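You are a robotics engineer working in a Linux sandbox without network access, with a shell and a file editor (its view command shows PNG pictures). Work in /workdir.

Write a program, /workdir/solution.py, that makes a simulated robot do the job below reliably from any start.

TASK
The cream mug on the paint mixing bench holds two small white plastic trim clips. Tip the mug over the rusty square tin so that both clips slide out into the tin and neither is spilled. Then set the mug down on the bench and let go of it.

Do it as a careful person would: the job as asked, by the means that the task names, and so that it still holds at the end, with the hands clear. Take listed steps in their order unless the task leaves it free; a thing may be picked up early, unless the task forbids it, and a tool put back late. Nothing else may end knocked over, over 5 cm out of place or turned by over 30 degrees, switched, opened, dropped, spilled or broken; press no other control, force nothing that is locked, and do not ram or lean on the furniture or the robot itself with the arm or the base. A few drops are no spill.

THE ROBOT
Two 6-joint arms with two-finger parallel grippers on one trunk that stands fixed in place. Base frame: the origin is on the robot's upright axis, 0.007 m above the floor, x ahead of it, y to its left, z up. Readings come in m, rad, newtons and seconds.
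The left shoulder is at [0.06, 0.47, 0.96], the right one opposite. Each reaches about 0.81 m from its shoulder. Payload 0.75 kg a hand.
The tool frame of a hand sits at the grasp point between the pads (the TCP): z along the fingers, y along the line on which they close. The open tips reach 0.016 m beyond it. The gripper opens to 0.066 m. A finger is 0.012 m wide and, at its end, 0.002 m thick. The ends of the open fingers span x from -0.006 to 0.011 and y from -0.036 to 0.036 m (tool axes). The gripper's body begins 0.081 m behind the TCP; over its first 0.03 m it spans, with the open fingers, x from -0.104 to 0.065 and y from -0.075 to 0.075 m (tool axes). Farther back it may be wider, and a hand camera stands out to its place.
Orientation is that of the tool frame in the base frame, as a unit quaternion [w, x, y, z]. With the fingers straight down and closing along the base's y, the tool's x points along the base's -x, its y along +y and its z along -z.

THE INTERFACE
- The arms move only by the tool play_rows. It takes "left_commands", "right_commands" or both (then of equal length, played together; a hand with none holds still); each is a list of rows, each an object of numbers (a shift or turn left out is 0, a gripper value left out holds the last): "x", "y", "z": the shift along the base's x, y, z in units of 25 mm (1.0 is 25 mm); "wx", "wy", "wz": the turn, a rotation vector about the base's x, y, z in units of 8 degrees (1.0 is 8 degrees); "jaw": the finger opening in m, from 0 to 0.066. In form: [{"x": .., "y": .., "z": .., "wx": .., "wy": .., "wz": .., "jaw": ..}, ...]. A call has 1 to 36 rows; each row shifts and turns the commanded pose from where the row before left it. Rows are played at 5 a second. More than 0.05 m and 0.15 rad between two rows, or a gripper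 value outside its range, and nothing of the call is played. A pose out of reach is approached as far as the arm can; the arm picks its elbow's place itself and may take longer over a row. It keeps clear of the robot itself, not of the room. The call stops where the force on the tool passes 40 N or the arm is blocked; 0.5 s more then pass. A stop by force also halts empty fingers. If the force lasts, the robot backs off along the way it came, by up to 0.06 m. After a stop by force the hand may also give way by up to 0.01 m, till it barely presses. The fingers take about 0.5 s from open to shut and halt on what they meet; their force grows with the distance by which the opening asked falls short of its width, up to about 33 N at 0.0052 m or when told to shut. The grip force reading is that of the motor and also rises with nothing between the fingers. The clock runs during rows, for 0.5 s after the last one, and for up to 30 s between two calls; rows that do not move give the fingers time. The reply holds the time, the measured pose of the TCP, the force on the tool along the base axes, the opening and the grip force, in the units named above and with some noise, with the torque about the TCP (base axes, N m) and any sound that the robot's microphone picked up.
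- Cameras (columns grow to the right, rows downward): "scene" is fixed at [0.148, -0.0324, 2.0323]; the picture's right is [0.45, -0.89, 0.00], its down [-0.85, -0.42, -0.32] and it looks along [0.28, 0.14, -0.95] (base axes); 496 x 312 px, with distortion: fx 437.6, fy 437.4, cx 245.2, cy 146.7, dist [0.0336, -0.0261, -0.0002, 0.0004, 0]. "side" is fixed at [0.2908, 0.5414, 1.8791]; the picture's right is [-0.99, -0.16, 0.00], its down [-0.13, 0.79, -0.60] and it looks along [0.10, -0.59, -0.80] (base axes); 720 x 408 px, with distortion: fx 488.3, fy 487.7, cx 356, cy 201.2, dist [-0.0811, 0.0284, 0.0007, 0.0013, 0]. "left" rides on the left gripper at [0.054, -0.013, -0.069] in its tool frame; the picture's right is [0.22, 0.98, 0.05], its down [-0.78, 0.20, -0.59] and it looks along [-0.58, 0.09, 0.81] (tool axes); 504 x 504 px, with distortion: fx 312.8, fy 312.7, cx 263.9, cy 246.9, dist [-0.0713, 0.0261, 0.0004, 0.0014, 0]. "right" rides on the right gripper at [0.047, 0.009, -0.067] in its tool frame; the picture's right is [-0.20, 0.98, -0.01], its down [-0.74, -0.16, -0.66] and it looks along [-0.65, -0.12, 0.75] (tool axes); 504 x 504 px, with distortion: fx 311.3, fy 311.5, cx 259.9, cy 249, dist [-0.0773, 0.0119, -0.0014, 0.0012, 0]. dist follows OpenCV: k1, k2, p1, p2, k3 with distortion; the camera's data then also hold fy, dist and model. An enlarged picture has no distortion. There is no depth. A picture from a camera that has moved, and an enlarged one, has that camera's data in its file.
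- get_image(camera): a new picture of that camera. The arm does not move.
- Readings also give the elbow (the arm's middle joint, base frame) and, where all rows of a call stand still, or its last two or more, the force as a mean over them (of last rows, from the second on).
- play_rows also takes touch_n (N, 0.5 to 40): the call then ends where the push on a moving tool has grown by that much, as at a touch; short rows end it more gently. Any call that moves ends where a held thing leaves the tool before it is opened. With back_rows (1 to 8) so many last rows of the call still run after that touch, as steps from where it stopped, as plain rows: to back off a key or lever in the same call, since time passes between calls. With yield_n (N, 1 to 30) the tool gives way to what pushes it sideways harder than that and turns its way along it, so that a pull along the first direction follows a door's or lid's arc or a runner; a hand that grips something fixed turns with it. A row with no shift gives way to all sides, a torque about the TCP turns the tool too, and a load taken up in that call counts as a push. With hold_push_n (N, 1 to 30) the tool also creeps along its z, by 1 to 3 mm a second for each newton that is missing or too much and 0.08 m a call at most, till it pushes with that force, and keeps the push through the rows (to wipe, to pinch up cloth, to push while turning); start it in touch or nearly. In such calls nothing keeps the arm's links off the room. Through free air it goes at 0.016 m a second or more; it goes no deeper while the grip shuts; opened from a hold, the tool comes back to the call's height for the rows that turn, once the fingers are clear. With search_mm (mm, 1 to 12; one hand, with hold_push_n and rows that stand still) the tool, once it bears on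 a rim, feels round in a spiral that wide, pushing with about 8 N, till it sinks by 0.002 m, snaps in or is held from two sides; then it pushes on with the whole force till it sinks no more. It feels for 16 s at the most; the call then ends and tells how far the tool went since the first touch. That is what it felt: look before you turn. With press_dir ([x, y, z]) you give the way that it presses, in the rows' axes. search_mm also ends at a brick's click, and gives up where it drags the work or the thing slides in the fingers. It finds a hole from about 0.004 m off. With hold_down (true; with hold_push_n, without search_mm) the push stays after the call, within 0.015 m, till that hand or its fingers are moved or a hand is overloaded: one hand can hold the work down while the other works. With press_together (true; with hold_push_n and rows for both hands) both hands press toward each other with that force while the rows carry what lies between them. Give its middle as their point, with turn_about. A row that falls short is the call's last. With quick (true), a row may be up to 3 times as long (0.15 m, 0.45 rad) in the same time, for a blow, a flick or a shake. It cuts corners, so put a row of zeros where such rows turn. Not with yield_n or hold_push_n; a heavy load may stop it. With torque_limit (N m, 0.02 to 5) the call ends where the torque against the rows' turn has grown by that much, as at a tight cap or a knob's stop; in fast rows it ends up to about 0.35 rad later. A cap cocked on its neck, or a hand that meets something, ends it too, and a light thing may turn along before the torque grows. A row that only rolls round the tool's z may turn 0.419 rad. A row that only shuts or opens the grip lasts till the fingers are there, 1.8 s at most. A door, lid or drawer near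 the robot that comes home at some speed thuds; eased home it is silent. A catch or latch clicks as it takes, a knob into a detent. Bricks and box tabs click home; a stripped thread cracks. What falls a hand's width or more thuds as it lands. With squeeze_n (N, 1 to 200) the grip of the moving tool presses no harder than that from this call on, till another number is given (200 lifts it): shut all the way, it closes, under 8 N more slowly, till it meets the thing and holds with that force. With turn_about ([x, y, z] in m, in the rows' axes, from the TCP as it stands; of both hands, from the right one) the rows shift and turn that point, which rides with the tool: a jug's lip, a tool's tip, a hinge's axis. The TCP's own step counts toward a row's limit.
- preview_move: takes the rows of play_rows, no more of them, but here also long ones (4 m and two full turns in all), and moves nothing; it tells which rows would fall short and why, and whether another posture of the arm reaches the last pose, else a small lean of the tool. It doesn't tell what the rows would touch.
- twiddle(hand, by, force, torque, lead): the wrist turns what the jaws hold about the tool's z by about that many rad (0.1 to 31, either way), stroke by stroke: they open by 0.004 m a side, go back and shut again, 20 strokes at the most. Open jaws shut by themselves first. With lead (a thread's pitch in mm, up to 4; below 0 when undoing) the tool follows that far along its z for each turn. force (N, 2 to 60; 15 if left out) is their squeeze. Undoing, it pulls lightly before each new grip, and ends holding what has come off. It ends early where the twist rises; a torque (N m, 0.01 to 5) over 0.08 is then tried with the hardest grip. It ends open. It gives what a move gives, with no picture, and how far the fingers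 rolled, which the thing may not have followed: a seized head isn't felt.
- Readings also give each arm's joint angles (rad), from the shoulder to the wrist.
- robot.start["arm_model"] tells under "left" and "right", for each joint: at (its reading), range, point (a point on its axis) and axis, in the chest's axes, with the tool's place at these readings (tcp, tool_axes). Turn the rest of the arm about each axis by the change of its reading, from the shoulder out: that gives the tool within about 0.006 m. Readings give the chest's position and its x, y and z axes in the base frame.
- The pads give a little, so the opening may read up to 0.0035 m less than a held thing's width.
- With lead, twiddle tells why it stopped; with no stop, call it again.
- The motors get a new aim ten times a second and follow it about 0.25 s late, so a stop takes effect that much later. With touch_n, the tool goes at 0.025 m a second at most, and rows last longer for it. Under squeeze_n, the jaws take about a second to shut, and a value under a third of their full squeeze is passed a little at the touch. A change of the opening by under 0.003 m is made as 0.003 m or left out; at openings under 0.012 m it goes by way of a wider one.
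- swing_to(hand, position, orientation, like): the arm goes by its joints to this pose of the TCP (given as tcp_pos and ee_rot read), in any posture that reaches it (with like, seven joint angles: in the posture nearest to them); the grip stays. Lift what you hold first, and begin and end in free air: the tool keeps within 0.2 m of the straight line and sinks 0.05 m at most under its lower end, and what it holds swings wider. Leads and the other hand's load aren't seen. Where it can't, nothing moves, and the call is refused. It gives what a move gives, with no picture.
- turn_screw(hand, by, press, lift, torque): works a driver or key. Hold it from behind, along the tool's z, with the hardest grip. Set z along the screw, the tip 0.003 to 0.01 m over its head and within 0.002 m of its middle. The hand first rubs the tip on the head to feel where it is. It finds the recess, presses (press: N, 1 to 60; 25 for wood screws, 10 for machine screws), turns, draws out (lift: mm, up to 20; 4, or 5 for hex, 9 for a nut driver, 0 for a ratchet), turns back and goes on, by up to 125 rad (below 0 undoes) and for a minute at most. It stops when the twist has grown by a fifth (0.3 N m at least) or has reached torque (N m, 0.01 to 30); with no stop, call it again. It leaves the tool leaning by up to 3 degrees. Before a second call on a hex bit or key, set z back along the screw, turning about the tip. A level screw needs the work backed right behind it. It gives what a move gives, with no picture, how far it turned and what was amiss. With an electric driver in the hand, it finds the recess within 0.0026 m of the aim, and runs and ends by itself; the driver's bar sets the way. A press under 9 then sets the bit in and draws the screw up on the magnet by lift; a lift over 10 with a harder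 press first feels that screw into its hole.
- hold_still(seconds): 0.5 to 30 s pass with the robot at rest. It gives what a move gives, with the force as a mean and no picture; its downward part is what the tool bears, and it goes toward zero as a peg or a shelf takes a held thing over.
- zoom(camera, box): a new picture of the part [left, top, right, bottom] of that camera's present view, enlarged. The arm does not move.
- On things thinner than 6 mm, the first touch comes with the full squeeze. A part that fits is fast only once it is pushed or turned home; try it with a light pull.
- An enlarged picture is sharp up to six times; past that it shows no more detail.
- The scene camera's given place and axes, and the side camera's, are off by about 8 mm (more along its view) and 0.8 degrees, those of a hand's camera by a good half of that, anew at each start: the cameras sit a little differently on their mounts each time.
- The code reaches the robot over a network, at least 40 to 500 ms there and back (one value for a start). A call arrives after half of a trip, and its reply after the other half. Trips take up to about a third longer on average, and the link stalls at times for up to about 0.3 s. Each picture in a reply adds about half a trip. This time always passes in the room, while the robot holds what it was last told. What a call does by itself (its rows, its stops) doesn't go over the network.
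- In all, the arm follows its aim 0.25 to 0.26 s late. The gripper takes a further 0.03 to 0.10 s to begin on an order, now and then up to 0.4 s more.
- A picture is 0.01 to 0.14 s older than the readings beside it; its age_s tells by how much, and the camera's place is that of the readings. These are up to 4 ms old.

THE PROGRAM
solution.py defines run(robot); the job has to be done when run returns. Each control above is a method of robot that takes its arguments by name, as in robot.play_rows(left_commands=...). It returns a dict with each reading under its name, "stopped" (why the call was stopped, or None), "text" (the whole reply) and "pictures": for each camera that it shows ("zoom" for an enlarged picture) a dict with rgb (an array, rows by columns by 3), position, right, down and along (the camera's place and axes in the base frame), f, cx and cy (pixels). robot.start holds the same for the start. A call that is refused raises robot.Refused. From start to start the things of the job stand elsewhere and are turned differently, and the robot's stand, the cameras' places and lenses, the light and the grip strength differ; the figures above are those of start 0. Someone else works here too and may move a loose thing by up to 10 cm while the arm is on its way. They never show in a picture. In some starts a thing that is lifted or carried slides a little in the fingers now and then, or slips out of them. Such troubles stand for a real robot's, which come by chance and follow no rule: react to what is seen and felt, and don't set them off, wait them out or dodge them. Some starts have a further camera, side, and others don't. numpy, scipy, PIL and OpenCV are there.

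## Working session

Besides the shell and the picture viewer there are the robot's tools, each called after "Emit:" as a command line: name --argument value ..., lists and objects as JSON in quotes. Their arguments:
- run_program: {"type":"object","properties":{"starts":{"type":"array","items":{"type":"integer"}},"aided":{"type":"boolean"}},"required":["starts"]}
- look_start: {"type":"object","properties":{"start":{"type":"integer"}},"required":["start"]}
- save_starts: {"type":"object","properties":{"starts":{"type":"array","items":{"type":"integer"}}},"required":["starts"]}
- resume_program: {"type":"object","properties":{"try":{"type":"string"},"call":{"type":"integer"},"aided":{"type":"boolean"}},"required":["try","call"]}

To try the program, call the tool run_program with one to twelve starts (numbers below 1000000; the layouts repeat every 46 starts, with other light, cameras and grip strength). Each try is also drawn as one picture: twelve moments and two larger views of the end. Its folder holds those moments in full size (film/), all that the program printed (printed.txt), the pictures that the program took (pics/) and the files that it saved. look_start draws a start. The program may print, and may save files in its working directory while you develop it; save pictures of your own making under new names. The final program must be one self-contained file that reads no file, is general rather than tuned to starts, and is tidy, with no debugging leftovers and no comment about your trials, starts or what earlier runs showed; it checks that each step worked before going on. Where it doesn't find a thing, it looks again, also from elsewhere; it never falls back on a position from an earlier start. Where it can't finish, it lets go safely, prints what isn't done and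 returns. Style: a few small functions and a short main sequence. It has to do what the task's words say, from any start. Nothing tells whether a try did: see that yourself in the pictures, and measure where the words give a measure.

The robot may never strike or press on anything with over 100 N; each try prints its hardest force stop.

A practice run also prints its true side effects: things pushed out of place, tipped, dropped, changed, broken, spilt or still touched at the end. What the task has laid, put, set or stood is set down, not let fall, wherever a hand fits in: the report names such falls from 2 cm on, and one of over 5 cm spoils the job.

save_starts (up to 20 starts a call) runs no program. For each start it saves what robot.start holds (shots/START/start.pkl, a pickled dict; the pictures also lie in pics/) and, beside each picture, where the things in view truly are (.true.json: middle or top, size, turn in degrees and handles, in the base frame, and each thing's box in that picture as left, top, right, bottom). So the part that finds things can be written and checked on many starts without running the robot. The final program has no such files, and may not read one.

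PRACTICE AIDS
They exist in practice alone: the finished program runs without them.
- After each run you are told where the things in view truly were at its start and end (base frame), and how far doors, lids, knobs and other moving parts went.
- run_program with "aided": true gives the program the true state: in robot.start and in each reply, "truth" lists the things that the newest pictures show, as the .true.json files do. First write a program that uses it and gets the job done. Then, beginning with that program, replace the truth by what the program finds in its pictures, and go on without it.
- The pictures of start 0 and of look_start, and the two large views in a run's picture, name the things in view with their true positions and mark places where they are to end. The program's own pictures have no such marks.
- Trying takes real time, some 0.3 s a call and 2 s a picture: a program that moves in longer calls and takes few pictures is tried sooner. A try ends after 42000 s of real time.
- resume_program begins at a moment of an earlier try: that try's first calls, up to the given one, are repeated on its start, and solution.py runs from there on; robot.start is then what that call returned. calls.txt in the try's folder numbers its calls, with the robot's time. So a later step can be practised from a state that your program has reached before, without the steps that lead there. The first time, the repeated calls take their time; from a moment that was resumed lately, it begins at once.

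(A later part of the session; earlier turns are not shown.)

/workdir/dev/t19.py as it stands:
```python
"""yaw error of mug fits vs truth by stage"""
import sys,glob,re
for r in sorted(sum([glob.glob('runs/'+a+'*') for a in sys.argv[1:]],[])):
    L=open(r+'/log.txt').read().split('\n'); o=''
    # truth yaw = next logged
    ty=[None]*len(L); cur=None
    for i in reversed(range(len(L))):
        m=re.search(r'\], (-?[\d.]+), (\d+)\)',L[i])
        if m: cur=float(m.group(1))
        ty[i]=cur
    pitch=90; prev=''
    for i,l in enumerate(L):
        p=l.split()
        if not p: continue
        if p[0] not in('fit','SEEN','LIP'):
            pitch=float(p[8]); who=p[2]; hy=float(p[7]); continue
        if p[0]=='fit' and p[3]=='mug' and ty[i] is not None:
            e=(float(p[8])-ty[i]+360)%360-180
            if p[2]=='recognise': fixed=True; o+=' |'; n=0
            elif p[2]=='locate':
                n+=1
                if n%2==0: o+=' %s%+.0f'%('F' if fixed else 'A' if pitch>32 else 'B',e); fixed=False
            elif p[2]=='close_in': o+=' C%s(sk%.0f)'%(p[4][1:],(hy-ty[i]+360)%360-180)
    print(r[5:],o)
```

Emit:
run_program --starts '[46,47,48,4,51,52,53,54,56,59,62,65]' --aided true

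```text
start 46: the program ran to its end; ended at 243 s after 164 calls; force stops 0; side effects: none; picture: runs/023_start46/film.png
truly, at the start (base frame, m): mug middle [0.481, 0.006, 0.92], turned 174.0 degrees; rusty brush tin middle [0.477, 0.16, 0.935], turned -106.0 degrees; trim clip middle [0.486, 0.005, 0.889], turned -96.0 degrees; trim clip middle [0.511, 0.002, 0.889], turned -96.0 degrees; masking tape roll middle [0.334, 0.512, 0.885], turned -90.0 degrees; spray gun cup middle [0.332, 0.666, 0.93], turned -104.0 degrees; masking tape roll middle [0.395, 0.32, 0.885], turned -140.0 degrees; spray gun cup middle [0.471, 0.661, 0.93], turned -105.0 degrees; gun washer start button middle [0.572, 0.698, 0.943], slid to -0.0 (shut 0.0, open 0.004); engine enamel tin middle [0.346, 0.811, 0.922], turned -105.0 degrees; mixing cup middle [0.6, -0.283, 0.928], turned -92.0 degrees; stirring stick middle [0.33, -0.148, 0.877], turned -86.0 degrees; mixing bench middle drawer middle [0.421, 0.503, 0.733], slid to 0.0268 (shut 0.0, open 0.336)
truly, at the end (base frame, m): mug middle [0.391, -0.002, 0.92], turned -123.0 degrees; rusty brush tin middle [0.477, 0.16, 0.935], turned -106.0 degrees; trim clip middle [0.502, 0.203, 0.882], turned -20.0 degrees; trim clip middle [0.478, 0.129, 0.882], turned -84.0 degrees; masking tape roll middle [0.334, 0.512, 0.885], turned -90.0 degrees; spray gun cup middle [0.332, 0.666, 0.93], turned -104.0 degrees; masking tape roll middle [0.395, 0.32, 0.885], turned -140.0 degrees; spray gun cup middle [0.471, 0.661, 0.93], turned -105.0 degrees; gun washer start button middle [0.572, 0.698, 0.943], slid to -0.0 (shut 0.0, open 0.004); engine enamel tin middle [0.346, 0.811, 0.922], turned -105.0 degrees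; mixing cup middle [0.6, -0.283, 0.928], turned -92.0 degrees; stirring stick middle [0.33, -0.148, 0.877], turned -86.0 degrees; mixing bench middle drawer middle [0.421, 0.503, 0.733], slid to 0.0268 (shut 0.0, open 0.336)
truly, parts that move: gun washer start button slides from 0 (shut) to 4 (open) mm: -0 at the start, -0 to -0 on the way, -0 at the end; mixing bench middle drawer slides from 0 (shut) to 336 (open) mm: 26.8 at the start, 26.8 to 26.8 on the way, 26.8 at the end; kitchen scale tare button slides from 0 (shut) to 2 (open) mm: -0 at the start, -0 to -0 on the way, -0 at the end
The mug has been emptied over the tin and stands on the bench.

start 47: the program ran to its end; ended at 228 s after 156 calls; force stops 0; side effects: none; picture: runs/023_start47/film.png
truly, at the start (base frame, m): mug middle [0.534, -0.216, 0.934], turned -159.0 degrees; rusty brush tin middle [0.449, 0.017, 0.949], turned 62.0 degrees; trim clip middle [0.539, -0.214, 0.902], turned -69.0 degrees; trim clip middle [0.563, -0.205, 0.902], turned -69.0 degrees; masking tape roll middle [0.296, 0.472, 0.899], turned -83.0 degrees; spray gun cup middle [0.273, 0.625, 0.944], turned -96.0 degrees; spray gun cup middle [0.412, 0.639, 0.944], turned -98.0 degrees; masking tape roll middle [0.32, 0.303, 0.899], turned -94.0 degrees; stirring stick middle [0.431, -0.367, 0.89], turned -23.0 degrees; gun washer start button middle [0.507, 0.688, 0.956], slid to -0.0 (shut 0.0, open 0.004); engine enamel tin middle [0.268, 0.77, 0.935], turned -98.0 degrees; mixing bench middle drawer middle [0.409, 0.477, 0.746], slid to 0.0 (shut 0.0, open 0.336)
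truly, at the end (base frame, m): mug middle [0.545, -0.164, 0.934], turned 164.0 degrees; rusty brush tin middle [0.449, 0.017, 0.949], turned 62.0 degrees; trim clip middle [0.435, 0.079, 0.895], turned -96.0 degrees; masking tape roll middle [0.296, 0.472, 0.899], turned -83.0 degrees; spray gun cup middle [0.273, 0.625, 0.944], turned -96.0 degrees; spray gun cup middle [0.412, 0.639, 0.944], turned -98.0 degrees; masking tape roll middle [0.32, 0.303, 0.899], turned -94.0 degrees; stirring stick middle [0.431, -0.367, 0.89], turned -23.0 degrees; gun washer start button middle [0.507, 0.688, 0.956], slid to -0.0 (shut 0.0, open 0.004); engine enamel tin middle [0.268, 0.77, 0.935], turned -98.0 degrees; mixing bench middle drawer middle [0.409, 0.477, 0.746], slid to 0.0 (shut 0.0, open 0.336)
truly, parts that move: gun washer start button slides from 0 (shut) to 4 (open) mm: -0 at the start, -0 to -0 on the way, -0 at the end; mixing bench middle drawer slides from 0 (shut) to 336 (open) mm: 0 at the start, 0 to 0 on the way, 0 at the end; mixing bench right drawer slides from 0 (shut) to 336 (open) mm: 0 at the start, 0 to 0 on the way, 0 at the end; kitchen scale tare button slides from 0 (shut) to 2 (open) mm: -0 at the start, -0 to -0 on the way, -0 at the end
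Trouble: the tin is out of this arm's reach
The mug has been emptied over the tin and stands on the bench.

start 48: the program ran to its end; ended at 235 s after 137 calls; force stops 0; side effects: none; picture: runs/023_start48/film.png
truly, at the start (base frame, m): mug middle [0.539, -0.02, 0.928], turned 165.0 degrees; rusty brush tin middle [0.548, 0.313, 0.943], turned 4.0 degrees; trim clip middle [0.544, -0.021, 0.896], turned -105.0 degrees; trim clip middle [0.569, -0.028, 0.896], turned -105.0 degrees; masking tape roll middle [0.407, 0.315, 0.934], turned 153.0 degrees; spray gun cup middle [0.433, 0.645, 0.938], turned -129.0 degrees; masking tape roll middle [0.479, 0.509, 0.893], turned -102.0 degrees; stirring stick middle [0.426, -0.221, 0.884], turned -60.0 degrees; mixing cup middle [0.613, -0.362, 0.936], turned -87.0 degrees; spray gun cup middle [0.62, 0.61, 0.938], turned -138.0 degrees; engine enamel tin middle [0.453, 0.803, 0.929], turned -109.0 degrees
truly, at the end (base frame, m): mug middle [0.513, -0.06, 0.928], turned -165.0 degrees; rusty brush tin middle [0.548, 0.313, 0.943], turned 4.0 degrees; trim clip middle [0.504, 0.276, 0.891], turned -35.0 degrees; trim clip middle [0.582, 0.279, 0.889], turned -148.0 degrees; masking tape roll middle [0.407, 0.315, 0.934], turned 153.0 degrees; spray gun cup middle [0.433, 0.645, 0.938], turned -129.0 degrees; masking tape roll middle [0.479, 0.509, 0.893], turned -102.0 degrees; stirring stick middle [0.426, -0.221, 0.884], turned -60.0 degrees; mixing cup middle [0.613, -0.362, 0.936], turned -87.0 degrees; spray gun cup middle [0.62, 0.61, 0.938], turned -138.0 degrees; engine enamel tin middle [0.453, 0.803, 0.929], turned -109.0 degrees
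truly, parts that move: kitchen scale tare button slides from 0 (shut) to 2 (open) mm: -0 at the start, -0 to -0 on the way, -0 at the end; mixing bench right drawer slides from 0 (shut) to 336 (open) mm: 55.9 at the start, 55.9 to 55.9 on the way, 55.9 at the end
The mug has been emptied over the tin and stands on the bench.

start 4: the program ran to its end; ended at 160 s after 97 calls; force stops 0; side effects: none; picture: runs/023_start4/film.png
truly, at the start (base frame, m): 
truly, at the end (base frame, m): 
The mug has been emptied over the tin and stands on the bench.

start 51: the program ran to its end; ended at 113 s after 89 calls; force stops 0; side effects: none; picture: runs/023_start51/film.png
truly, at the start (base frame, m): mug middle [0.389, -0.095, 0.921], turned 173.0 degrees; rusty brush tin middle [0.351, 0.089, 0.936], turned -16.0 degrees; trim clip middle [0.394, -0.096, 0.889], turned -97.0 degrees; trim clip middle [0.42, -0.099, 0.889], turned -97.0 degrees; masking tape roll middle [0.275, 0.526, 0.886], turned -82.0 degrees; masking tape roll middle [0.324, 0.371, 0.886], turned -106.0 degrees; spray gun cup middle [0.25, 0.678, 0.931], turned -96.0 degrees; spray gun cup middle [0.389, 0.694, 0.931], turned -97.0 degrees; stirring stick middle [0.347, -0.251, 0.878], turned -92.0 degrees; gun washer start button middle [0.483, 0.745, 0.944], slid to -0.0 (shut 0.0, open 0.004); engine enamel tin middle [0.243, 0.823, 0.923], turned -97.0 degrees; kitchen scale tare button middle [0.616, 0.302, 0.893], slid to -0.0 (shut 0.0, open 0.002)
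truly, at the end (base frame, m): mug middle [0.397, -0.071, 0.921], turned 152.0 degrees; rusty brush tin middle [0.351, 0.089, 0.936], turned -16.0 degrees; trim clip middle [0.374, 0.051, 0.882], turned 111.0 degrees; masking tape roll middle [0.275, 0.526, 0.886], turned -82.0 degrees; masking tape roll middle [0.324, 0.371, 0.886], turned -106.0 degrees; spray gun cup middle [0.25, 0.678, 0.931], turned -96.0 degrees; spray gun cup middle [0.389, 0.694, 0.931], turned -97.0 degrees; stirring stick middle [0.347, -0.251, 0.878], turned -92.0 degrees; gun washer start button middle [0.483, 0.745, 0.944], slid to -0.0 (shut 0.0, open 0.004); engine enamel tin middle [0.243, 0.823, 0.923], turned -97.0 degrees; kitchen scale tare button middle [0.616, 0.302, 0.893], slid to -0.0 (shut 0.0, open 0.002)
truly, parts that move: gun washer start button slides from 0 (shut) to 4 (open) mm: -0 at the start, -0 to -0 on the way, -0 at the end; kitchen scale tare button slides from 0 (shut) to 2 (open) mm: -0 at the start, -0 to -0 on the way, -0 at the end; mixing bench right drawer slides from 0 (shut) to 336 (open) mm: 0 at the start, 0 to 0 on the way, 0 at the end; mixing bench middle drawer slides from 0 (shut) to 336 (open) mm: 0 at the start, 0 to 0 on the way, 0 at the end
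The mug has been emptied over the tin and stands on the bench.

start 52: the program ran to its end; ended at 227 s after 143 calls; force stops 0; side effects: none; picture: runs/023_start52/film.png
truly, at the start (base frame, m): mug middle [0.526, -0.113, 0.929], turned 177.0 degrees; rusty brush tin middle [0.497, 0.166, 0.944], turned -88.0 degrees; trim clip middle [0.531, -0.113, 0.898], turned -93.0 degrees; trim clip middle [0.557, -0.114, 0.898], turned -93.0 degrees; masking tape roll middle [0.337, 0.495, 0.894], turned -60.0 degrees; masking tape roll middle [0.342, 0.357, 0.894], turned -96.0 degrees; stirring stick middle [0.388, -0.341, 0.886], turned -70.0 degrees; spray gun cup middle [0.316, 0.707, 0.939], turned -76.0 degrees; spray gun cup middle [0.469, 0.664, 0.939], turned -70.0 degrees; kitchen scale tare button middle [0.598, 0.356, 0.901], slid to -0.0 (shut 0.0, open 0.002); gun washer start button middle [0.54, 0.737, 0.952], slid to -0.0 (shut 0.0, open 0.004); engine enamel tin middle [0.303, 0.825, 0.931], turned -99.0 degrees; mixing bench middle drawer middle [0.397, 0.525, 0.742], slid to 0.0394 (shut 0.0, open 0.336)
truly, at the end (base frame, m): mug middle [0.479, -0.063, 0.929], turned -137.0 degrees; rusty brush tin middle [0.497, 0.166, 0.944], turned -88.0 degrees; trim clip middle [0.475, 0.13, 0.891], turned 160.0 degrees; trim clip middle [0.544, 0.161, 0.891], turned -105.0 degrees; masking tape roll middle [0.337, 0.495, 0.894], turned -60.0 degrees; masking tape roll middle [0.342, 0.357, 0.894], turned -96.0 degrees; stirring stick middle [0.388, -0.341, 0.886], turned -70.0 degrees; spray gun cup middle [0.316, 0.707, 0.939], turned -76.0 degrees; spray gun cup middle [0.469, 0.664, 0.939], turned -70.0 degrees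; kitchen scale tare button middle [0.598, 0.356, 0.901], slid to -0.0 (shut 0.0, open 0.002); gun washer start button middle [0.54, 0.737, 0.952], slid to -0.0 (shut 0.0, open 0.004); engine enamel tin middle [0.303, 0.825, 0.931], turned -99.0 degrees; mixing bench middle drawer middle [0.397, 0.525, 0.742], slid to 0.0394 (shut 0.0, open 0.336)
truly, parts that move: kitchen scale tare button slides from 0 (shut) to 2 (open) mm: -0 at the start, -0 to -0 on the way, -0 at the end; gun washer start button slides from 0 (shut) to 4 (open) mm: -0 at the start, -0 to -0 on the way, -0 at the end; mixing bench middle drawer slides from 0 (shut) to 336 (open) mm: 39.4 at the start, 39.4 to 39.4 on the way, 39.4 at the end; mixing bench right drawer slides from 0 (shut) to 336 (open) mm: 44.6 at the start, 44.6 to 44.6 on the way, 44.6 at the end
The mug has been emptied over the tin and stands on the bench.

start 53: the program ran to its end; ended at 135 s after 84 calls; force stops 0; side effects: none; picture: runs/023_start53/film.png
truly, at the start (base frame, m): mug middle [0.425, -0.167, 0.936], turned -176.0 degrees; rusty brush tin middle [0.469, 0.008, 0.951], turned -143.0 degrees; trim clip middle [0.43, -0.167, 0.904], turned -86.0 degrees; masking tape roll middle [0.379, 0.474, 0.942], turned 103.0 degrees; spray gun cup middle [0.373, 0.628, 0.946], turned -103.0 degrees; stirring stick middle [0.353, -0.296, 0.893], turned -80.0 degrees; masking tape roll middle [0.412, 0.276, 0.901], turned -102.0 degrees; spray gun cup middle [0.512, 0.626, 0.946], turned -104.0 degrees; engine enamel tin middle [0.384, 0.773, 0.938], turned -104.0 degrees; gun washer start button middle [0.613, 0.665, 0.959], slid to -0.0 (shut 0.0, open 0.004); mixing bench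 middle drawer middle [0.454, 0.467, 0.749], slid to 0.0384 (shut 0.0, open 0.336)
truly, at the end (base frame, m): mug middle [0.428, -0.163, 0.936], turned 148.0 degrees; rusty brush tin middle [0.469, 0.008, 0.951], turned -143.0 degrees; trim clip middle [0.472, 0.004, 0.897], turned -162.0 degrees; masking tape roll middle [0.379, 0.474, 0.942], turned 103.0 degrees; spray gun cup middle [0.373, 0.628, 0.946], turned -103.0 degrees; stirring stick middle [0.353, -0.296, 0.893], turned -80.0 degrees; masking tape roll middle [0.412, 0.276, 0.901], turned -102.0 degrees; spray gun cup middle [0.512, 0.626, 0.946], turned -104.0 degrees; engine enamel tin middle [0.384, 0.773, 0.938], turned -104.0 degrees; gun washer start button middle [0.613, 0.665, 0.959], slid to -0.0 (shut 0.0, open 0.004); mixing bench middle drawer middle [0.454, 0.467, 0.749], slid to 0.0384 (shut 0.0, open 0.336)
truly, parts that move: gun washer start button slides from 0 (shut) to 4 (open) mm: -0 at the start, -0 to -0 on the way, -0 at the end; mixing bench middle drawer slides from 0 (shut) to 336 (open) mm: 38.4 at the start, 38.4 to 38.4 on the way, 38.4 at the end; mixing bench right drawer slides from 0 (shut) to 336 (open) mm: 0 at the start, 0 to 0 on the way, 0 at the end; kitchen scale tare button slides from 0 (shut) to 2 (open) mm: -0 at the start, -0 to -0 on the way, -0 at the end
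The mug has been emptied over the tin and stands on the bench.

start 54: the program ran to its end; ended at 191 s after 148 calls; force stops 0; side effects: none; picture: runs/023_start54/film.png
truly, at the start (base frame, m): mug middle [0.542, -0.094, 0.928], turned 171.0 degrees; rusty brush tin middle [0.575, 0.14, 0.943], turned 116.0 degrees; trim clip middle [0.547, -0.095, 0.896], turned -99.0 degrees; trim clip middle [0.572, -0.099, 0.896], turned -99.0 degrees; masking tape roll middle [0.427, 0.451, 0.893], turned -96.0 degrees; masking tape roll middle [0.408, 0.616, 0.893], turned 137.0 degrees; spray gun cup middle [0.343, 0.752, 0.938], turned -99.0 degrees; spray gun cup middle [0.456, 0.733, 0.938], turned -123.0 degrees; stirring stick middle [0.455, -0.237, 0.884], turned -114.0 degrees
truly, at the end (base frame, m): mug middle [0.527, -0.081, 0.928], turned -172.0 degrees; rusty brush tin middle [0.575, 0.14, 0.943], turned 116.0 degrees; trim clip middle [0.539, 0.126, 0.889], turned 67.0 degrees; trim clip middle [0.559, 0.186, 0.889], turned 157.0 degrees; masking tape roll middle [0.427, 0.451, 0.893], turned -96.0 degrees; masking tape roll middle [0.408, 0.616, 0.893], turned 137.0 degrees; stirring stick middle [0.455, -0.237, 0.884], turned -114.0 degrees
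truly, parts that move: mixing bench right drawer slides from 0 (shut) to 336 (open) mm: 50.1 at the start, 50.1 to 50.1 on the way, 50.1 at the end; kitchen scale tare button slides from 0 (shut) to 2 (open) mm: -0 at the start, -0 to -0 on the way, -0 at the end
The mug has been emptied over the tin and stands on the bench.

start 56: the program ran to its end; ended at 126 s after 100 calls; force stops 0; side effects: none; picture: runs/023_start56/film.png
truly, at the start (base frame, m): mug middle [0.461, -0.068, 0.925], turned -172.0 degrees; rusty brush tin middle [0.451, 0.084, 0.94], turned 55.0 degrees; trim clip middle [0.466, -0.068, 0.893], turned -82.0 degrees; trim clip middle [0.491, -0.064, 0.893], turned -82.0 degrees; masking tape roll middle [0.282, 0.468, 0.89], turned -86.0 degrees; spray gun cup middle [0.269, 0.621, 0.935], turned -100.0 degrees; spray gun cup middle [0.408, 0.627, 0.935], turned -101.0 degrees; masking tape roll middle [0.297, 0.297, 0.89], turned -98.0 degrees; stirring stick middle [0.411, -0.306, 0.882], turned -47.0 degrees; gun washer start button middle [0.506, 0.671, 0.948], slid to -0.0 (shut 0.0, open 0.004); mixing cup middle [0.565, -0.34, 0.933], turned -57.0 degrees; engine enamel tin middle [0.272, 0.767, 0.927], turned -101.0 degrees; mixing bench middle drawer middle [0.396, 0.466, 0.738], slid to 0.0 (shut 0.0, open 0.336)
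truly, at the end (base frame, m): mug middle [0.476, -0.088, 0.925], turned 176.0 degrees; rusty brush tin middle [0.451, 0.084, 0.94], turned 55.0 degrees; trim clip middle [0.423, 0.12, 0.886], turned 131.0 degrees; trim clip middle [0.442, 0.141, 0.888], turned 151.0 degrees; masking tape roll middle [0.282, 0.468, 0.89], turned -86.0 degrees; spray gun cup middle [0.269, 0.621, 0.935], turned -100.0 degrees; spray gun cup middle [0.408, 0.627, 0.935], turned -101.0 degrees; masking tape roll middle [0.297, 0.297, 0.89], turned -98.0 degrees; stirring stick middle [0.411, -0.306, 0.882], turned -47.0 degrees; gun washer start button middle [0.506, 0.671, 0.948], slid to -0.0 (shut 0.0, open 0.004); engine enamel tin middle [0.272, 0.767, 0.927], turned -101.0 degrees; mixing cup middle [0.565, -0.34, 0.933], turned -57.0 degrees; mixing bench middle drawer middle [0.396, 0.466, 0.738], slid to 0.0 (shut 0.0, open 0.336)
truly, parts that move: gun washer start button slides from 0 (shut) to 4 (open) mm: -0 at the start, -0 to -0 on the way, -0 at the end; mixing bench middle drawer slides from 0 (shut) to 336 (open) mm: 0 at the start, 0 to 0 on the way, 0 at the end; mixing bench right drawer slides from 0 (shut) to 336 (open) mm: 0 at the start, 0 to 0 on the way, 0 at the end; kitchen scale tare button slides from 0 (shut) to 2 (open) mm: -0 at the start, -0 to -0 on the way, -0 at the end
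The mug has been emptied over the tin and stands on the bench.

start 59: the program ran to its end; ended at 218 s after 143 calls; force stops 0; side effects: none; picture: runs/023_start59/film.png
truly, at the start (base frame, m): mug middle [0.572, 0.005, 0.921], turned 179.0 degrees; rusty brush tin middle [0.587, 0.203, 0.936], turned 120.0 degrees; masking tape roll middle [0.427, 0.478, 0.886], turned -151.0 degrees; masking tape roll middle [0.408, 0.707, 0.886], turned -36.0 degrees; spray gun cup middle [0.362, 0.842, 0.931], turned -100.0 degrees
truly, at the end (base frame, m): mug middle [0.51, -0.001, 0.921], turned -167.0 degrees; rusty brush tin middle [0.587, 0.203, 0.936], turned 120.0 degrees; trim clip middle [0.623, 0.188, 0.882], turned 103.0 degrees; masking tape roll middle [0.427, 0.478, 0.886], turned -151.0 degrees; masking tape roll middle [0.408, 0.707, 0.886], turned -36.0 degrees; spray gun cup middle [0.362, 0.842, 0.931], turned -100.0 degrees
truly, parts that move: mixing bench right drawer slides from 0 (shut) to 336 (open) mm: 60.1 at the start, 60.1 to 60.1 on the way, 60.1 at the end; kitchen scale tare button slides from 0 (shut) to 2 (open) mm: -0 at the start, -0 to -0 on the way, -0 at the end
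The mug has been emptied over the tin and stands on the bench.

start 62: the program ran to its end; ended at 240 s after 159 calls; force stops 0; side effects: none; picture: runs/023_start62/film.png
truly, at the start (base frame, m): mug middle [0.593, -0.093, 0.934], turned 166.0 degrees; rusty brush tin middle [0.545, 0.06, 0.949], turned 165.0 degrees; trim clip middle [0.597, -0.094, 0.902], turned -104.0 degrees; trim clip middle [0.623, -0.1, 0.902], turned -104.0 degrees; masking tape roll middle [0.406, 0.516, 0.94], turned -77.0 degrees; masking tape roll middle [0.411, 0.345, 0.94], turned -11.0 degrees; spray gun cup middle [0.401, 0.67, 0.944], turned -103.0 degrees; spray gun cup middle [0.541, 0.668, 0.944], turned -104.0 degrees; stirring stick middle [0.523, -0.284, 0.891], turned -62.0 degrees; engine enamel tin middle [0.413, 0.815, 0.936], turned -104.0 degrees
truly, at the end (base frame, m): mug middle [0.432, -0.158, 0.934], turned -162.0 degrees; rusty brush tin middle [0.545, 0.06, 0.949], turned 165.0 degrees; trim clip middle [0.522, 0.104, 0.895], turned 70.0 degrees; trim clip middle [0.596, 0.048, 0.895], turned -2.0 degrees; masking tape roll middle [0.406, 0.516, 0.94], turned -77.0 degrees; masking tape roll middle [0.411, 0.345, 0.94], turned -11.0 degrees; spray gun cup middle [0.401, 0.67, 0.944], turned -103.0 degrees; spray gun cup middle [0.541, 0.668, 0.944], turned -104.0 degrees; stirring stick middle [0.523, -0.284, 0.891], turned -62.0 degrees; engine enamel tin middle [0.413, 0.815, 0.936], turned -104.0 degrees; mixing bench middle drawer middle [0.481, 0.508, 0.747], slid to 0.0385 (shut 0.0, open 0.336)
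truly, parts that move: kitchen scale tare button slides from 0 (shut) to 2 (open) mm: -0 at the start, -0 to -0 on the way, -0 at the end; mixing bench middle drawer slides from 0 (shut) to 336 (open) mm: 38.5 at the start, 38.5 to 38.5 on the way, 38.5 at the end
The mug has been emptied over the tin and stands on the bench.

start 65: the program ran to its end; ended at 212 s after 141 calls; force stops 0; side effects: none; picture: runs/023_start65/film.png
truly, at the start (base frame, m): mug middle [0.48, 0.036, 0.919], turned 174.0 degrees; rusty brush tin middle [0.491, 0.169, 0.934], turned 70.0 degrees; masking tape roll middle [0.329, 0.481, 0.884], turned -90.0 degrees; spray gun cup middle [0.326, 0.635, 0.929], turned -104.0 degrees; masking tape roll middle [0.338, 0.278, 0.925], turned -58.0 degrees; spray gun cup middle [0.465, 0.631, 0.929], turned -105.0 degrees; engine enamel tin middle [0.339, 0.78, 0.921], turned -105.0 degrees; gun washer start button middle [0.566, 0.668, 0.942], slid to -0.0 (shut 0.0, open 0.004); mixing cup middle [0.598, -0.313, 0.927], turned -91.0 degrees; stirring stick middle [0.364, -0.17, 0.876], turned -62.0 degrees; mixing bench middle drawer middle [0.443, 0.471, 0.732], slid to 0.0 (shut 0.0, open 0.336)
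truly, at the end (base frame, m): mug middle [0.41, 0.015, 0.919], turned -136.0 degrees; rusty brush tin middle [0.491, 0.169, 0.934], turned 70.0 degrees; trim clip middle [0.487, 0.131, 0.882], turned 142.0 degrees; masking tape roll middle [0.329, 0.481, 0.884], turned -90.0 degrees; spray gun cup middle [0.326, 0.635, 0.929], turned -104.0 degrees; masking tape roll middle [0.338, 0.278, 0.925], turned -58.0 degrees; spray gun cup middle [0.465, 0.631, 0.929], turned -105.0 degrees; engine enamel tin middle [0.339, 0.78, 0.921], turned -105.0 degrees; gun washer start button middle [0.566, 0.668, 0.942], slid to -0.0 (shut 0.0, open 0.004); mixing cup middle [0.598, -0.313, 0.927], turned -91.0 degrees; stirring stick middle [0.364, -0.17, 0.876], turned -62.0 degrees; mixing bench middle drawer middle [0.443, 0.471, 0.732], slid to 0.0 (shut 0.0, open 0.336)
truly, parts that move: gun washer start button slides from 0 (shut) to 4 (open) mm: -0 at the start, -0 to -0 on the way, -0 at the end; mixing bench middle drawer slides from 0 (shut) to 336 (open) mm: 0 at the start, 0 to 0 on the way, 0 at the end; mixing bench right drawer slides from 0 (shut) to 336 (open) mm: 0 at the start, 0 to 0 on the way, 0 at the end; kitchen scale tare button slides from 0 (shut) to 2 (open) mm: -0 at the start, -0 to -0 on the way, -0 at the end
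The mug has been emptied over the tin and stands on the bench.
```

```bash
cd /workdir && python3 dev/g.py 023; python3 dev/t19.py 023
```

```text
023_start4  <.37> lGRIP11.8/25 aim[.45 T12/? w7.4] <.38> aim[.46 T10/? w7.4] <.50> aim[.45 T11/? w7.4] <.38> aim[.47 T13/? w7.4] <.48> ! ! <.37> lan[.47 T15/? w7.6] lan[.46 T11/? w7.6] <.41> 
     OK / 
023_start46  <.53> rGRIP10.0/31 shift_mug <.54> <.52> lGRIP9.5/33 aim[.49 T8/8 w7.0] <.33> aim[.47 T7/8 w7.0] <.51> {T103 3,-1,55} ! {T119 -25,-3,53} {T134 -34,-1,57} {T148 -42,5,69} pou[.42 T163/148 w6.7] pou[.56 T149/148 w6.7] aim[.50 T4/6 w6.7] <.46> aim[.49 T4/6 w6.7] <.52> {T106 1,3,57} {T121 -25,2,57} {T136 -31,0,61} {T166 -43,2,91} pou[.44 T172/166 w6.7] pou[.65 T166/166 w6.7] <.49> lan[.51 T11/8 w6.1] lan[.53 T8/8 w6.1] t11 t11 t10 t7 <.53> 
     OK / 
023_start47  <.39> rGRIP9.3/24 <.38> lan[.48 T4/3 w7.1] lan[.45 T3/3 w7.1] t3 <.38> <.38> rGRIP9.3/24 aim[.48 T7/5 w7.1] <.36> aim[.46 T8/5 w7.1] <.44> aim[.51 T4/3 w7.1] <.35> aim[.46 T5/3 w7.1] <.43> {T103 17,-13,72} {T118 -7,-14,71} !! {T133 -15,-14,78} {T147 -25,-21,88} <.38> lan[.48 T2/1 w7.1] lan[.46 T3/1 w7.1] t7 t3 <.38> 
     Trouble: the tin is out of this arm's reach / OK / 
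023_start48  <.45> lGRIP9.9/32 shift_mug <.43> <.39> lGRIP9.6/33 aim[.52 T13/14 w7.4] <.41> aim[.28 T10/14 w7.4] cameras cam[.30 T19/14 w66.0] <.56> {T110 -4,10,62} !! {T125 -27,10,60} {T140 -36,9,66} {T155 -43,16,80} <.41> lan[.52 T12/13 w7.4] lan[.55 T11/13 w7.4] t7 <.44> 
     OK / 
023_start51  <.42> rGRIP8.7/29 aim[.56 T12/13 w7.2] <.39> aim[.51 T11/13 w7.2] <.46> aim[.56 T9/9 w7.2] <.36> aim[.50 T7/9 w7.2] <.45> {T104 8,-4,53} {T119 -16,-5,51} !! {T135 -26,-1,60} {T149 -33,-10,69} <.33> lan[.45 T10/10 w7.2] lan[.51 T7/10 w7.2] t4 <.43> 
     OK / 
023_start52  <.48> rGRIP10.2/26 shift_mug <.48> <.49> lGRIP9.6/24 aim[.50 T9/9 w6.9] <.47> aim[.49 T10/9 w6.9] <.45> ! {T103 13,-1,55} {T119 -17,-3,56} ! {T133 -25,9,61} {T147 -32,7,71} <.48> lan[.50 T16/8 w6.9] lan[.48 T9/8 w6.9] t9 t6 t5 t1 <.48> 
     OK / 
023_start53  <.41> rGRIP8.8/33 aim[.61 T5/6 w7.0] <.42> aim[.39 T7/6 w7.0] <.42> aim[.58 T4/3 w7.0] <.41> aim[.40 T7/3 w7.0] <.44> {T101 17,-10,59} {T115 -7,-11,55} !! {T131 -16,-11,64} {T145 -26,-22,70} <.33> lan[.50 T4/2 w6.8] lan[.43 T8/2 w6.8] t6 <.41> 
     OK / 
023_start54  <.42> rGRIP10.6/26 shift_mug <.42> <.47> lGRIP9.9/28 aim[.49 T12/12 w7.0] <.52> aim[.37 T10/12 w7.0] <.44> {T105 7,-0,46} ! {T120 -18,-3,48} ! {T135 -29,-2,47} {T149 -36,8,59} <.40> lan[.49 T12/12 w7.0] lan[.34 T12/12 w7.0] t3 <.44> 
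     OK / 
023_start56  <.44> rGRIP9.3/30 aim[.50 T9/8 w7.0] <.27> aim[.41 T9/8 w7.0] <.45> aim[.54 T9/8 w7.0] <.25> aim[.41 T10/8 w7.0] <.23> cameras cam[.52 T8/8 w66.0] <.73> {T102 39,10,33} !! {T117 12,5,39} {T132 1,-1,43} {T147 -6,-0,53} <.47> lan[.48 T8/9 w7.1] lan[.38 T7/9 w7.1] t4 <.48> 
     OK / 
023_start59  <.49> lGRIP9.9/31 shift_mug <.49> <.45> lGRIP9.7/26 aim[.42 T12/9 w6.5] <.53> aim[.41 T6/9 w6.5] <.41> {T102 17,4,34} !! {T116 -7,6,25} {T130 -17,3,27} {T144 -28,13,42} <.46> lan[.38 T8/11 w5.2] lan[.39 T9/11 w5.2] t11 t11 t12 t12 <.49> 
     OK / 
023_start62  <.46> rGRIP10.4/21 shift_mug <.46> <.45> lGRIP9.4/23 aim[.55 T11/12 w6.1] <.44> aim[.44 T11/12 w6.1] <.38> aim[.53 T13/14 w6.1] <.41> aim[.43 T12/14 w6.1] <.38> {T105 12,1,36} ! {T120 -16,-0,37} ! {T135 -27,8,45} {T149 -33,2,53} <.38> lan[.55 T16/13 w5.6] lan[.47 T12/13 w5.6] <.46> 
     OK / 
023_start65  <.44> rGRIP10.7/30 shift_mug <.43> <.44> lGRIP9.2/33 aim[.38 T10/7 w6.7] <.41> aim[.40 T6/7 w6.7] <.52> {T105 5,9,52} {T121 -20,6,51} !! {T135 -29,6,57} {T150 -39,13,67} <.43> lan[.35 T10/10 w5.9] lan[.39 T8/10 w5.9] t15 t14 t14 t14 t1 t2 <.45> 
     OK / 
023_start4 
023_start46  | F-1 A-2 A-2 B-2 C.64(sk11) | F-2 A-0 A-0 B-0 C.58(sk-70)
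023_start47  | F-1 A+0 A+0 B+0 C.46(sk69) | F-2 A-1 A-1 B-1 C.58(sk68)
023_start48  | F-0 A-2 A-2 B-2 C.56(sk-0) | F+0 A-3 B-3 C.58(sk-71)
023_start51  | F+0 A+1 A+1 B+1 B+1 C.53(sk77)
023_start52  | F+0 A-1 A-0 B-0 C.56(sk-0) | F+0 A-1 A-1 B-1 C.71(sk-62)
023_start53  | F-1 A-1 A-1 B-2 C.52(sk68)
023_start54  | F+0 A+1 B+1 C.63(sk2) | F-1 A+2 B+2 B+2 C.51(sk-73)
023_start56  | F+0 A-2 A-1 B-1 B-1 C.47(sk68)
023_start59  | F-1 A-2 A-2 B-2 C.53(sk-2) | F-0 A+1 A+0 B+0 B+0 C.59(sk-68)
023_start62  | F+2 A+2 A+2 B+2 C.59(sk13) | F+1 A+3 A+0 B+0 B+0 C.54(sk-73)
023_start65  | F+0 A-1 A-1 B-1 C.61(sk12) | F+2 A-2 B-2 C.57(sk-70)
```

```bash
cd /workdir && for r in 65 59; do grep -v "fit" runs/023_start$r/log.txt | awk '/ l take /{f=1} f' | grep -E -B1 " jaw .* w (9|10)\.|sink|let_go" | tail -24 | cut -c1-140; echo; done; grep -v fit runs/023_start47/log.txt | grep -E " pour | aim " | head -12 | cut -c1-140
```

```text
--
  SEEN 0.39 T8 hand -90.0 -15.3 61.9 -97.9 -1.6 7.3
164.2 l sink 4 390.3 -48.2 971.7 -40.3 7.8 4.2 w 5.9/22 F 12 e0.005 j41,-39,-35 ([0.402, 0.013, 0.968], -120.0, 10) 
165.2 l sink 2 398.9 -54.5 971.0 -41.1 11.8 5.2 w 5.9/22 F 15 e0.006 j46,-32,-41 ([0.411, 0.007, 0.97], -121.0, 14) 
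166.3 l sink 2 403.3 -58.8 964.9 -41.6 14.3 5.9 w 5.9/22 F 18 e0.007 j49,-29,-45 ([0.416, 0.003, 0.965], -122.0, 16) 
167.2 l sink 1 404.9 -59.7 951.9 -41.2 16.4 6.7 w 5.9/23 F 19 e0.007 j51,-28,-48 ([0.418, 0.002, 0.954], -122.0, 18) 
168.1 l sink 1 406.6 -61.1 942.1 -41.5 17.3 6.9 w 5.9/23 F 18 e0.007 j51,-27,-48 ([0.42, 0.0, 0.945], -122.0, 19) 
169.0 l sink 1 407.6 -61.8 937.2 -41.6 17.5 6.9 w 5.9/22 F 17 e0.007 j50,-27,-47 ([0.421, 0.0, 0.94], -122.0, 19) 
169.9 l sink 1 407.2 -62.6 933.3 -41.7 17.7 6.8 w 5.9/21 F 15 e0.007 j50,-27,-46 ([0.42, -0.001, 0.936], -122.0, 19) 
170.8 l sink 1 407.2 -63.1 929.9 -41.7 17.5 6.9 w 5.9/22 F 14 e0.007 j49,-28,-45 ([0.421, -0.002, 0.933], -122.0, 19) 
171.7 l sink 1 407.3 -63.4 925.8 -41.7 17.7 6.8 w 5.9/22 F 15 e0.007 j48,-28,-45 ([0.421, -0.002, 0.929], -122.0, 19) 
172.5 l sink 1 408.2 -63.4 924.3 -41.8 17.3 6.8 w 5.9/22 F 8 e0.007 j47,-28,-43 ([0.422, -0.002, 0.927], -122.0, 19) 
173.4 l sink 1 408.6 -63.7 924.0 -41.8 16.8 7.1 w 5.9/22 F 10 e0.007 j46,-29,-43 ([0.422, -0.002, 0.927], -122.0, 18) 
176.6 l jaw 8 407.9 -64.3 924.0 -41.9 16.8 6.8 w 24.1/0 F 2 e0.007 j46,-29,-43 ([0.427, 0.003, 0.927], -125.0, 16) 
177.5 l let_go 1 406.0 -61.5 921.3 -40.7 17.9 7.6 w 24.1/0 F 16 e0.007 j50,-29,-46 ([0.426, 0.004, 0.927], -128.0, 15) 
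178.6 l let_go 2 401.9 -51.6 923.3 -40.0 19.4 4.3 w 24.4/0 F 17 e0.007 j53,-28,-46 ([0.425, 0.01, 0.927], -136.0, 14) 
179.6 l let_go 2 395.9 -47.1 926.0 -39.3 20.9 0.8 w 24.1/1 F 17 e0.007 j58,-28,-46 ([0.419, 0.012, 0.928], -140.0, 14) 
180.5 l let_go 1 388.2 -44.4 925.9 -39.0 22.2 0.1 w 24.1/1 F 17 e0.007 j61,-28,-48 ([0.413, 0.012, 0.928], -144.0, 14) 
182.8 l jaw 8 384.3 -46.1 925.6 -39.6 22.2 -0.5 w 33.7/0 F 17 e0.007 j61,-28,-47 ([0.412, 0.014, 0.927], -144.0, 13) 
184.3 l let_go 4 361.2 -26.4 928.8 -39.9 23.1 -0.6 w 33.3/0 F 21 e0.007 j60,-29,-45 ([0.401, 0.017, 0.92], -143.0, 1) 
185.4 l let_go 2 362.1 -24.8 937.2 -39.9 22.7 -0.6 w 33.3/0 F 19 e0.007 j61,-29,-46 ([0.404, 0.013, 0.921], -138.0, 2) 
188.6 l jaw 8 361.6 -25.1 937.4 -39.9 22.7 -1.1 w 50.3/0 F 1 e0.007 j61,-29,-45 ([0.41, 0.015, 0.919], -136.0, 0) 
190.4 l let_go 6 325.2 9.5 962.9 -39.1 22.0 0.4 w 50.3/0 F 17 e0.006 j64,-32,-48 ([0.41, 0.015, 0.919], -136.0, 0) 
191.5 l let_go 2 322.0 10.4 961.9 -39.1 21.6 0.2 w 50.3/0 F 13 e0.006 j63,-33,-47 ([0.41, 0.015, 0.919], -136.0, 0) 

119.7 l take 5 464.2 -5.2 918.1 -67.6 26.1 1.2 w 23.9/0 F 17 e0.009 j-73,-23,59 ([0.508, 0.007, 0.921], -179.0, 0) 
123.1 l jaw 8 464.8 -6.0 916.8 -67.4 25.8 1.2 w 9.7/26 F 10 e0.009 j-72,-23,58 ([0.507, 0.006, 0.921], -178.0, 1) 
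--
  SEEN 0.39 T9 hand -62.8 -46.3 63.7 -88.7 -1.6 9.0
171.3 l sink 4 470.0 -35.8 979.3 -69.3 6.8 3.7 w 5.2/33 F 16 e0.005 j-47,-36,34 ([0.504, 0.012, 0.983], -159.0, 15) 
172.6 l sink 2 472.9 -46.1 970.5 -70.2 12.0 5.9 w 5.2/33 F 19 e0.006 j-58,-31,42 ([0.506, 0.0, 0.978], -160.0, 19) 
173.8 l sink 2 476.7 -50.4 958.6 -70.1 14.8 6.8 w 5.2/33 F 19 e0.007 j-63,-29,46 ([0.51, -0.005, 0.967], -160.0, 22) 
175.0 l sink 1 477.9 -52.7 945.7 -69.9 16.7 7.6 w 5.2/33 F 19 e0.007 j-64,-27,46 ([0.511, -0.007, 0.955], -159.0, 24) 
175.9 l sink 1 478.1 -54.3 937.9 -70.0 17.2 7.5 w 5.2/33 F 19 e0.007 j-65,-27,47 ([0.511, -0.009, 0.948], -160.0, 24) 
176.9 l sink 1 477.9 -55.1 933.6 -70.0 17.4 7.4 w 5.2/32 F 16 e0.007 j-64,-27,46 ([0.511, -0.01, 0.943], -159.0, 24) 
177.9 l sink 1 478.3 -55.1 928.9 -69.8 17.5 7.4 w 5.2/33 F 18 e0.007 j-63,-27,45 ([0.511, -0.01, 0.939], -159.0, 25) 
178.8 l sink 1 479.5 -55.7 923.8 -69.7 17.7 7.4 w 5.2/33 F 18 e0.007 j-63,-27,44 ([0.512, -0.01, 0.934], -159.0, 25) 
179.8 l sink 1 479.2 -56.5 920.7 -69.8 17.5 7.4 w 5.0/34 F 17 e0.007 j-62,-27,43 ([0.512, -0.011, 0.931], -159.0, 25) 
180.8 l sink 1 479.4 -56.9 920.3 -69.7 17.1 7.9 w 5.0/33 F 11 e0.007 j-61,-28,42 ([0.512, -0.012, 0.931], -159.0, 24) 
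181.8 l sink 1 479.2 -57.3 919.8 -69.9 16.8 8.2 w 5.0/33 F 8 e0.007 j-60,-28,41 ([0.513, -0.012, 0.931], -159.0, 24) 
185.4 l jaw 8 478.0 -57.8 918.7 -70.1 17.0 8.5 w 23.9/0 F 3 e0.007 j-61,-28,41 ([0.52, -0.013, 0.929], -159.0, 14) 
186.3 l let_go 1 477.1 -53.0 915.2 -69.5 18.1 7.8 w 24.1/1 F 17 e0.007 j-61,-27,41 ([0.52, -0.009, 0.928], -160.0, 11) 
187.5 l let_go 2 475.7 -43.0 917.2 -68.3 19.9 4.2 w 24.1/1 F 18 e0.008 j-62,-26,47 ([0.518, -0.004, 0.928], -168.0, 11) 
188.5 l let_go 1 470.9 -37.2 918.8 -68.4 20.9 1.8 w 24.1/1 F 20 e0.008 j-64,-25,50 ([0.513, -0.002, 0.928], -172.0, 12) 
189.5 l let_go 1 468.1 -32.2 920.8 -68.1 22.0 -0.3 w 24.1/0 F 20 e0.008 j-65,-24,54 ([0.51, 0.001, 0.929], -175.0, 12) 
192.7 l jaw 8 467.7 -32.2 920.7 -68.1 22.1 -0.3 w 33.7/0 F 1 e0.008 j-66,-24,54 ([0.51, -0.004, 0.926], -164.0, 7) 
194.2 l let_go 4 457.7 -1.5 926.4 -67.9 23.1 -1.3 w 33.8/0 F 20 e0.008 j-65,-26,53 ([0.51, -0.001, 0.921], -167.0, 0) 
197.0 l jaw 8 457.6 -1.3 926.6 -68.1 23.1 -1.4 w 50.0/0 F 0 e0.008 j-65,-26,53 ([0.51, -0.001, 0.921], -167.0, 0) 
199.0 l let_go 6 439.7 47.7 957.4 -67.6 21.5 -0.3 w 50.0/0 F 18 e0.007 j-63,-30,48 ([0.51, -0.001, 0.921], -167.0, 0) 

40.6 r pour 7 499.0 -242.1 1022.1 100.4 -4.2 1.1 w 7.1/21 F 17 e0.002 j-90,-98,59 ([0.538, -0.229, 0.997], -165.0, 6) 
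43.1 r pour 9 510.3 -243.3 1131.8 100.7 -5.7 2.6 w 7.1/22 F 11 einf j-87,-98,78 ([0.552, -0.229, 1.104], -166.0, 7) 
44.7 r pour 4 501.3 -244.6 1156.6 100.8 -5.4 1.7 w 7.1/21 F 19 einf j-86,-98,80 ([0.544, -0.23, 1.129], -166.0, 7) 
132.8 r pour 7 499.2 -204.4 1020.2 88.5 -4.3 1.0 w 7.1/21 F 15 e0.002 j-80,-85,52 ([0.537, -0.202, 0.997], -177.0, 4) 
135.4 r pour 9 510.3 -205.4 1131.7 88.2 -4.9 2.3 w 7.1/21 F 12 e0.002 j-82,-82,71 ([0.55, -0.203, 1.105], -178.0, 5) 
137.0 r pour 3 501.5 -206.9 1156.0 88.2 -5.0 1.7 w 7.1/20 F 15 e0.002 j-82,-82,74 ([0.542, -0.204, 1.13], -178.0, 4) 
140.0 r aim 10 453.9 33.8 1203.5 20.2 -5.1 -4.0 w 7.1/20 F 21 e0.004 j79,-45,-84 ([0.452, -0.006, 1.2], 112.0, 6) 
141.1 r aim 2 458.4 34.1 1197.0 19.8 -5.3 -3.3 w 7.1/20 F 3 e0.004 j78,-45,-82 ([0.456, -0.005, 1.193], 112.0, 5) 
145.4 r aim 2 448.6 20.4 1153.2 19.6 -3.2 -1.9 w 7.1/20 F 23 e0.004 j73,-48,-71 ([0.446, -0.018, 1.148], 112.0, 3) 
146.8 r aim 3 442.0 12.0 1177.0 19.5 -3.2 -2.2 w 7.1/21 F 11 e0.004 j76,-47,-75 ([0.439, -0.026, 1.172], 112.0, 3) 
154.3 r pour 18 447.0 -1.2 1194.5 14.8 -3.9 83.1 w 7.1/21 F 11 e0.004 j79,-51,6 ([0.43, 0.015, 1.147], 155.0, 83) 
155.5 r pour 2 446.1 -3.4 1197.8 17.5 -7.3 85.6 w 7.1/20 F 23 e0.004 j72,-50,15 ([0.43, 0.016, 1.15], 178.0, 85) 
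```

```bash
cd /workdir && grep -E "sightings|locate tin| aim |cameras" runs/023_start56/log.txt | cut -c1-140 | head -24; python3 dev/t20.py 023 | tail -26
```

```text
  fit 4 locate tin 0.47 447.7 80.7 883.4 -34.2 0.0 0.0 | off 0.5 0.1 5.7 0.2 0.0 0.0
  fit 6 locate tin 0.44 447.6 80.4 884.1 -34.1 0.0 0.0 | off 0.3 1.0 5.6 0.6 0.0 0.0
39.1 r aim 8 443.2 95.3 1177.8 48.2 -5.4 -3.8 w 7.0/22 F 19 e0.012 j40,-17,-44 ([0.458, 0.059, 1.171], 133.0, 8) 
40.1 r aim 2 449.1 100.2 1164.5 47.9 -5.1 -3.1 w 7.0/22 F 19 e0.011 j38,-18,-41 ([0.463, 0.064, 1.158], 133.0, 8) 
  fit 20 sightings mug 0.50 465.5 52.4 1086.3 -46.6 8.9 1.0 | off -12.0 -9.3 -2.2 -3.3 -2.4 -3.1
  fit 21 locate tin 0.27 477.0 56.0 889.2 -34.6 0.0 0.0 | off 33.2 -2.7 0.6 -0.5 0.0 0.0
  fit 22 sightings mug 0.41 475.7 68.5 1099.8 -37.5 0.0 9.3 | off -18.1 10.4 8.8 6.6 -10.4 3.4
  fit 23 locate tin 0.45 434.2 71.1 900.6 -34.4 0.0 0.0 | off -2.7 -27.8 -1.2 -0.3 0.0 0.0
43.2 r aim 1 461.6 87.4 1141.1 47.0 -4.3 -0.4 w 7.0/23 F 17 e0.010 j31,-20,-31 ([0.475, 0.052, 1.132], 133.0, 8) 
44.3 r aim 2 460.2 83.0 1149.4 46.9 -4.1 -0.5 w 7.0/22 F 22 e0.010 j33,-19,-33 ([0.473, 0.047, 1.141], 133.0, 8) 
  fit 24 sightings mug 0.54 475.8 38.4 1074.8 -45.6 9.2 0.6 | off -12.1 -5.2 2.7 -1.1 -4.5 -2.8
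  fit 25 locate tin 0.25 493.9 75.3 881.4 -31.0 0.0 0.0 | off 22.2 27.5 0.0 3.1 0.0 0.0
  fit 26 sightings mug 0.41 483.6 53.3 1080.8 -37.5 5.0 8.8 | off -18.2 11.3 6.3 7.3 -8.0 3.5
  fit 27 locate tin 0.23 440.1 79.4 886.7 -35.2 0.0 0.0 | off -19.1 -10.3 -0.4 -1.1 0.0 0.0
50.0 l cameras 13 299.3 470.7 1159.0 -67.2 35.1 0.4 w 66.0/0 F 7 einf j54,106,-98 ([0.473, 0.047, 1.14], 133.0, 8) 
  fit 28 sightings mug 0.52 483.5 44.3 1118.8 -48.3 6.6 4.3 | off -21.0 7.2 45.1 -3.7 -7.2 1.5
  fit 29 locate tin 0.73 443.7 83.6 906.8 -34.0 -1.5 -3.0 | off -24.1 -0.3 -18.7 0.1 -1.5 -3.0
  fit 31 locate tin 0.47 447.7 80.8 883.1 145.8 0.0 0.0 | off -0.7 -0.3 5.4 0.2 0.0 0.0
  fit 32 sightings mug 0.48 473.7 -121.9 927.5 -13.5 6.0 4.7 | off -11.2 8.2 0.9 2.9 -6.9 -1.2
  fit 33 sightings mug 0.38 470.6 -109.9 930.6 -18.4 3.0 6.5 | off -18.1 19.0 1.4 -1.8 -10.4 1.7
  fit 38 locate tin 0.48 447.7 80.8 883.5 -34.1 0.0 0.0 | off 0.7 0.5 5.2 0.1 0.0 0.0
023_start46  e[ -2.   5. -26.] r[  8.  10. -99.] e[ -8.  33. -21.] r[-31.  83. -47.] k[ -3.  11. -15.] k[-1.  5. -8.]
023_start46  e[  3.  -0. -24.] r[  7.  11. -99.] e[ -8.  30. -20.] r[-31.  82. -47.] k[  1.   6. -13.] k[ 2. -0. -5.]
023_start47  e[-12.  39. -55.] r[-18.  55. -81.] e[ 26.  25. -54.] r[ 49.  38. -78.] k[  4.  23. -40.] k[  0.  10. -18.]
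023_start47  e[ -8.  27. -38.] r[-19.  52. -83.] e[ 17.  18. -36.] r[ 47.  36. -80.] k[  4.  17. -27.] k[  1.   9. -12.]
023_start48  e[ -2.  10. -32.] r[-14.  35. -93.] e[-15.   7.  -2.] r[33. 94.  5.] k[-7.  6. -8.] k[-7.  4. -5.]
023_start51  e[  2.   9. -17.] r[ -5.  60. -80.] e[ -8.  -1. -18.] r[-27.  -6. -96.] k[ -2.   2. -12.] k[-0. -0. -5.]
023_start51  e[ -2.   6. -12.] r[ -4.  58. -81.] e[ -7.  -1. -12.] r[-26.  -9. -96.] k[-4.  1. -8.] k[-3.  0. -4.]
023_start52  e[ -8.  -4. -22.] r[-21.   8. -97.] e[ -2.  19. -27.] r[ -8.  67. -74.] k[ -4.   2. -17.] k[-2. -4. -4.]
023_start53  e[ -4.  28. -41.] r[ -6.  59. -81.] e[ 27.  28. -40.] r[ 54.  38. -75.] k[  8.  22. -30.] k[  2.  12. -14.]
023_start53  e[ -3.  17. -28.] r[ -8.  55. -83.] e[ 10.  14. -26.] r[ 54.  35. -77.] k[  2.  13. -22.] k[ -0.   8. -14.]
023_start54  e[  0.   7. -13.] r[  5.  28. -96.] e[  6. -15. -15.] r[ 35. -65. -67.] k[ 0. -1. -5.] k[-2.  1.  1.]
0 mean [  0.  14. -26.] rms [ 6. 17. 29.]
0.6 mean [  0.  11. -22.] rms [ 5. 15. 25.]
0.8 mean [ -0.   9. -18.] rms [ 4. 12. 21.]
0.9 mean [ -0.   7. -14.] rms [ 3. 10. 16.]
0.97 mean [-1.  4. -8.] rms [ 3.  6. 10.]
single [  0.  14. -26.] [11. 19. 29.]
```

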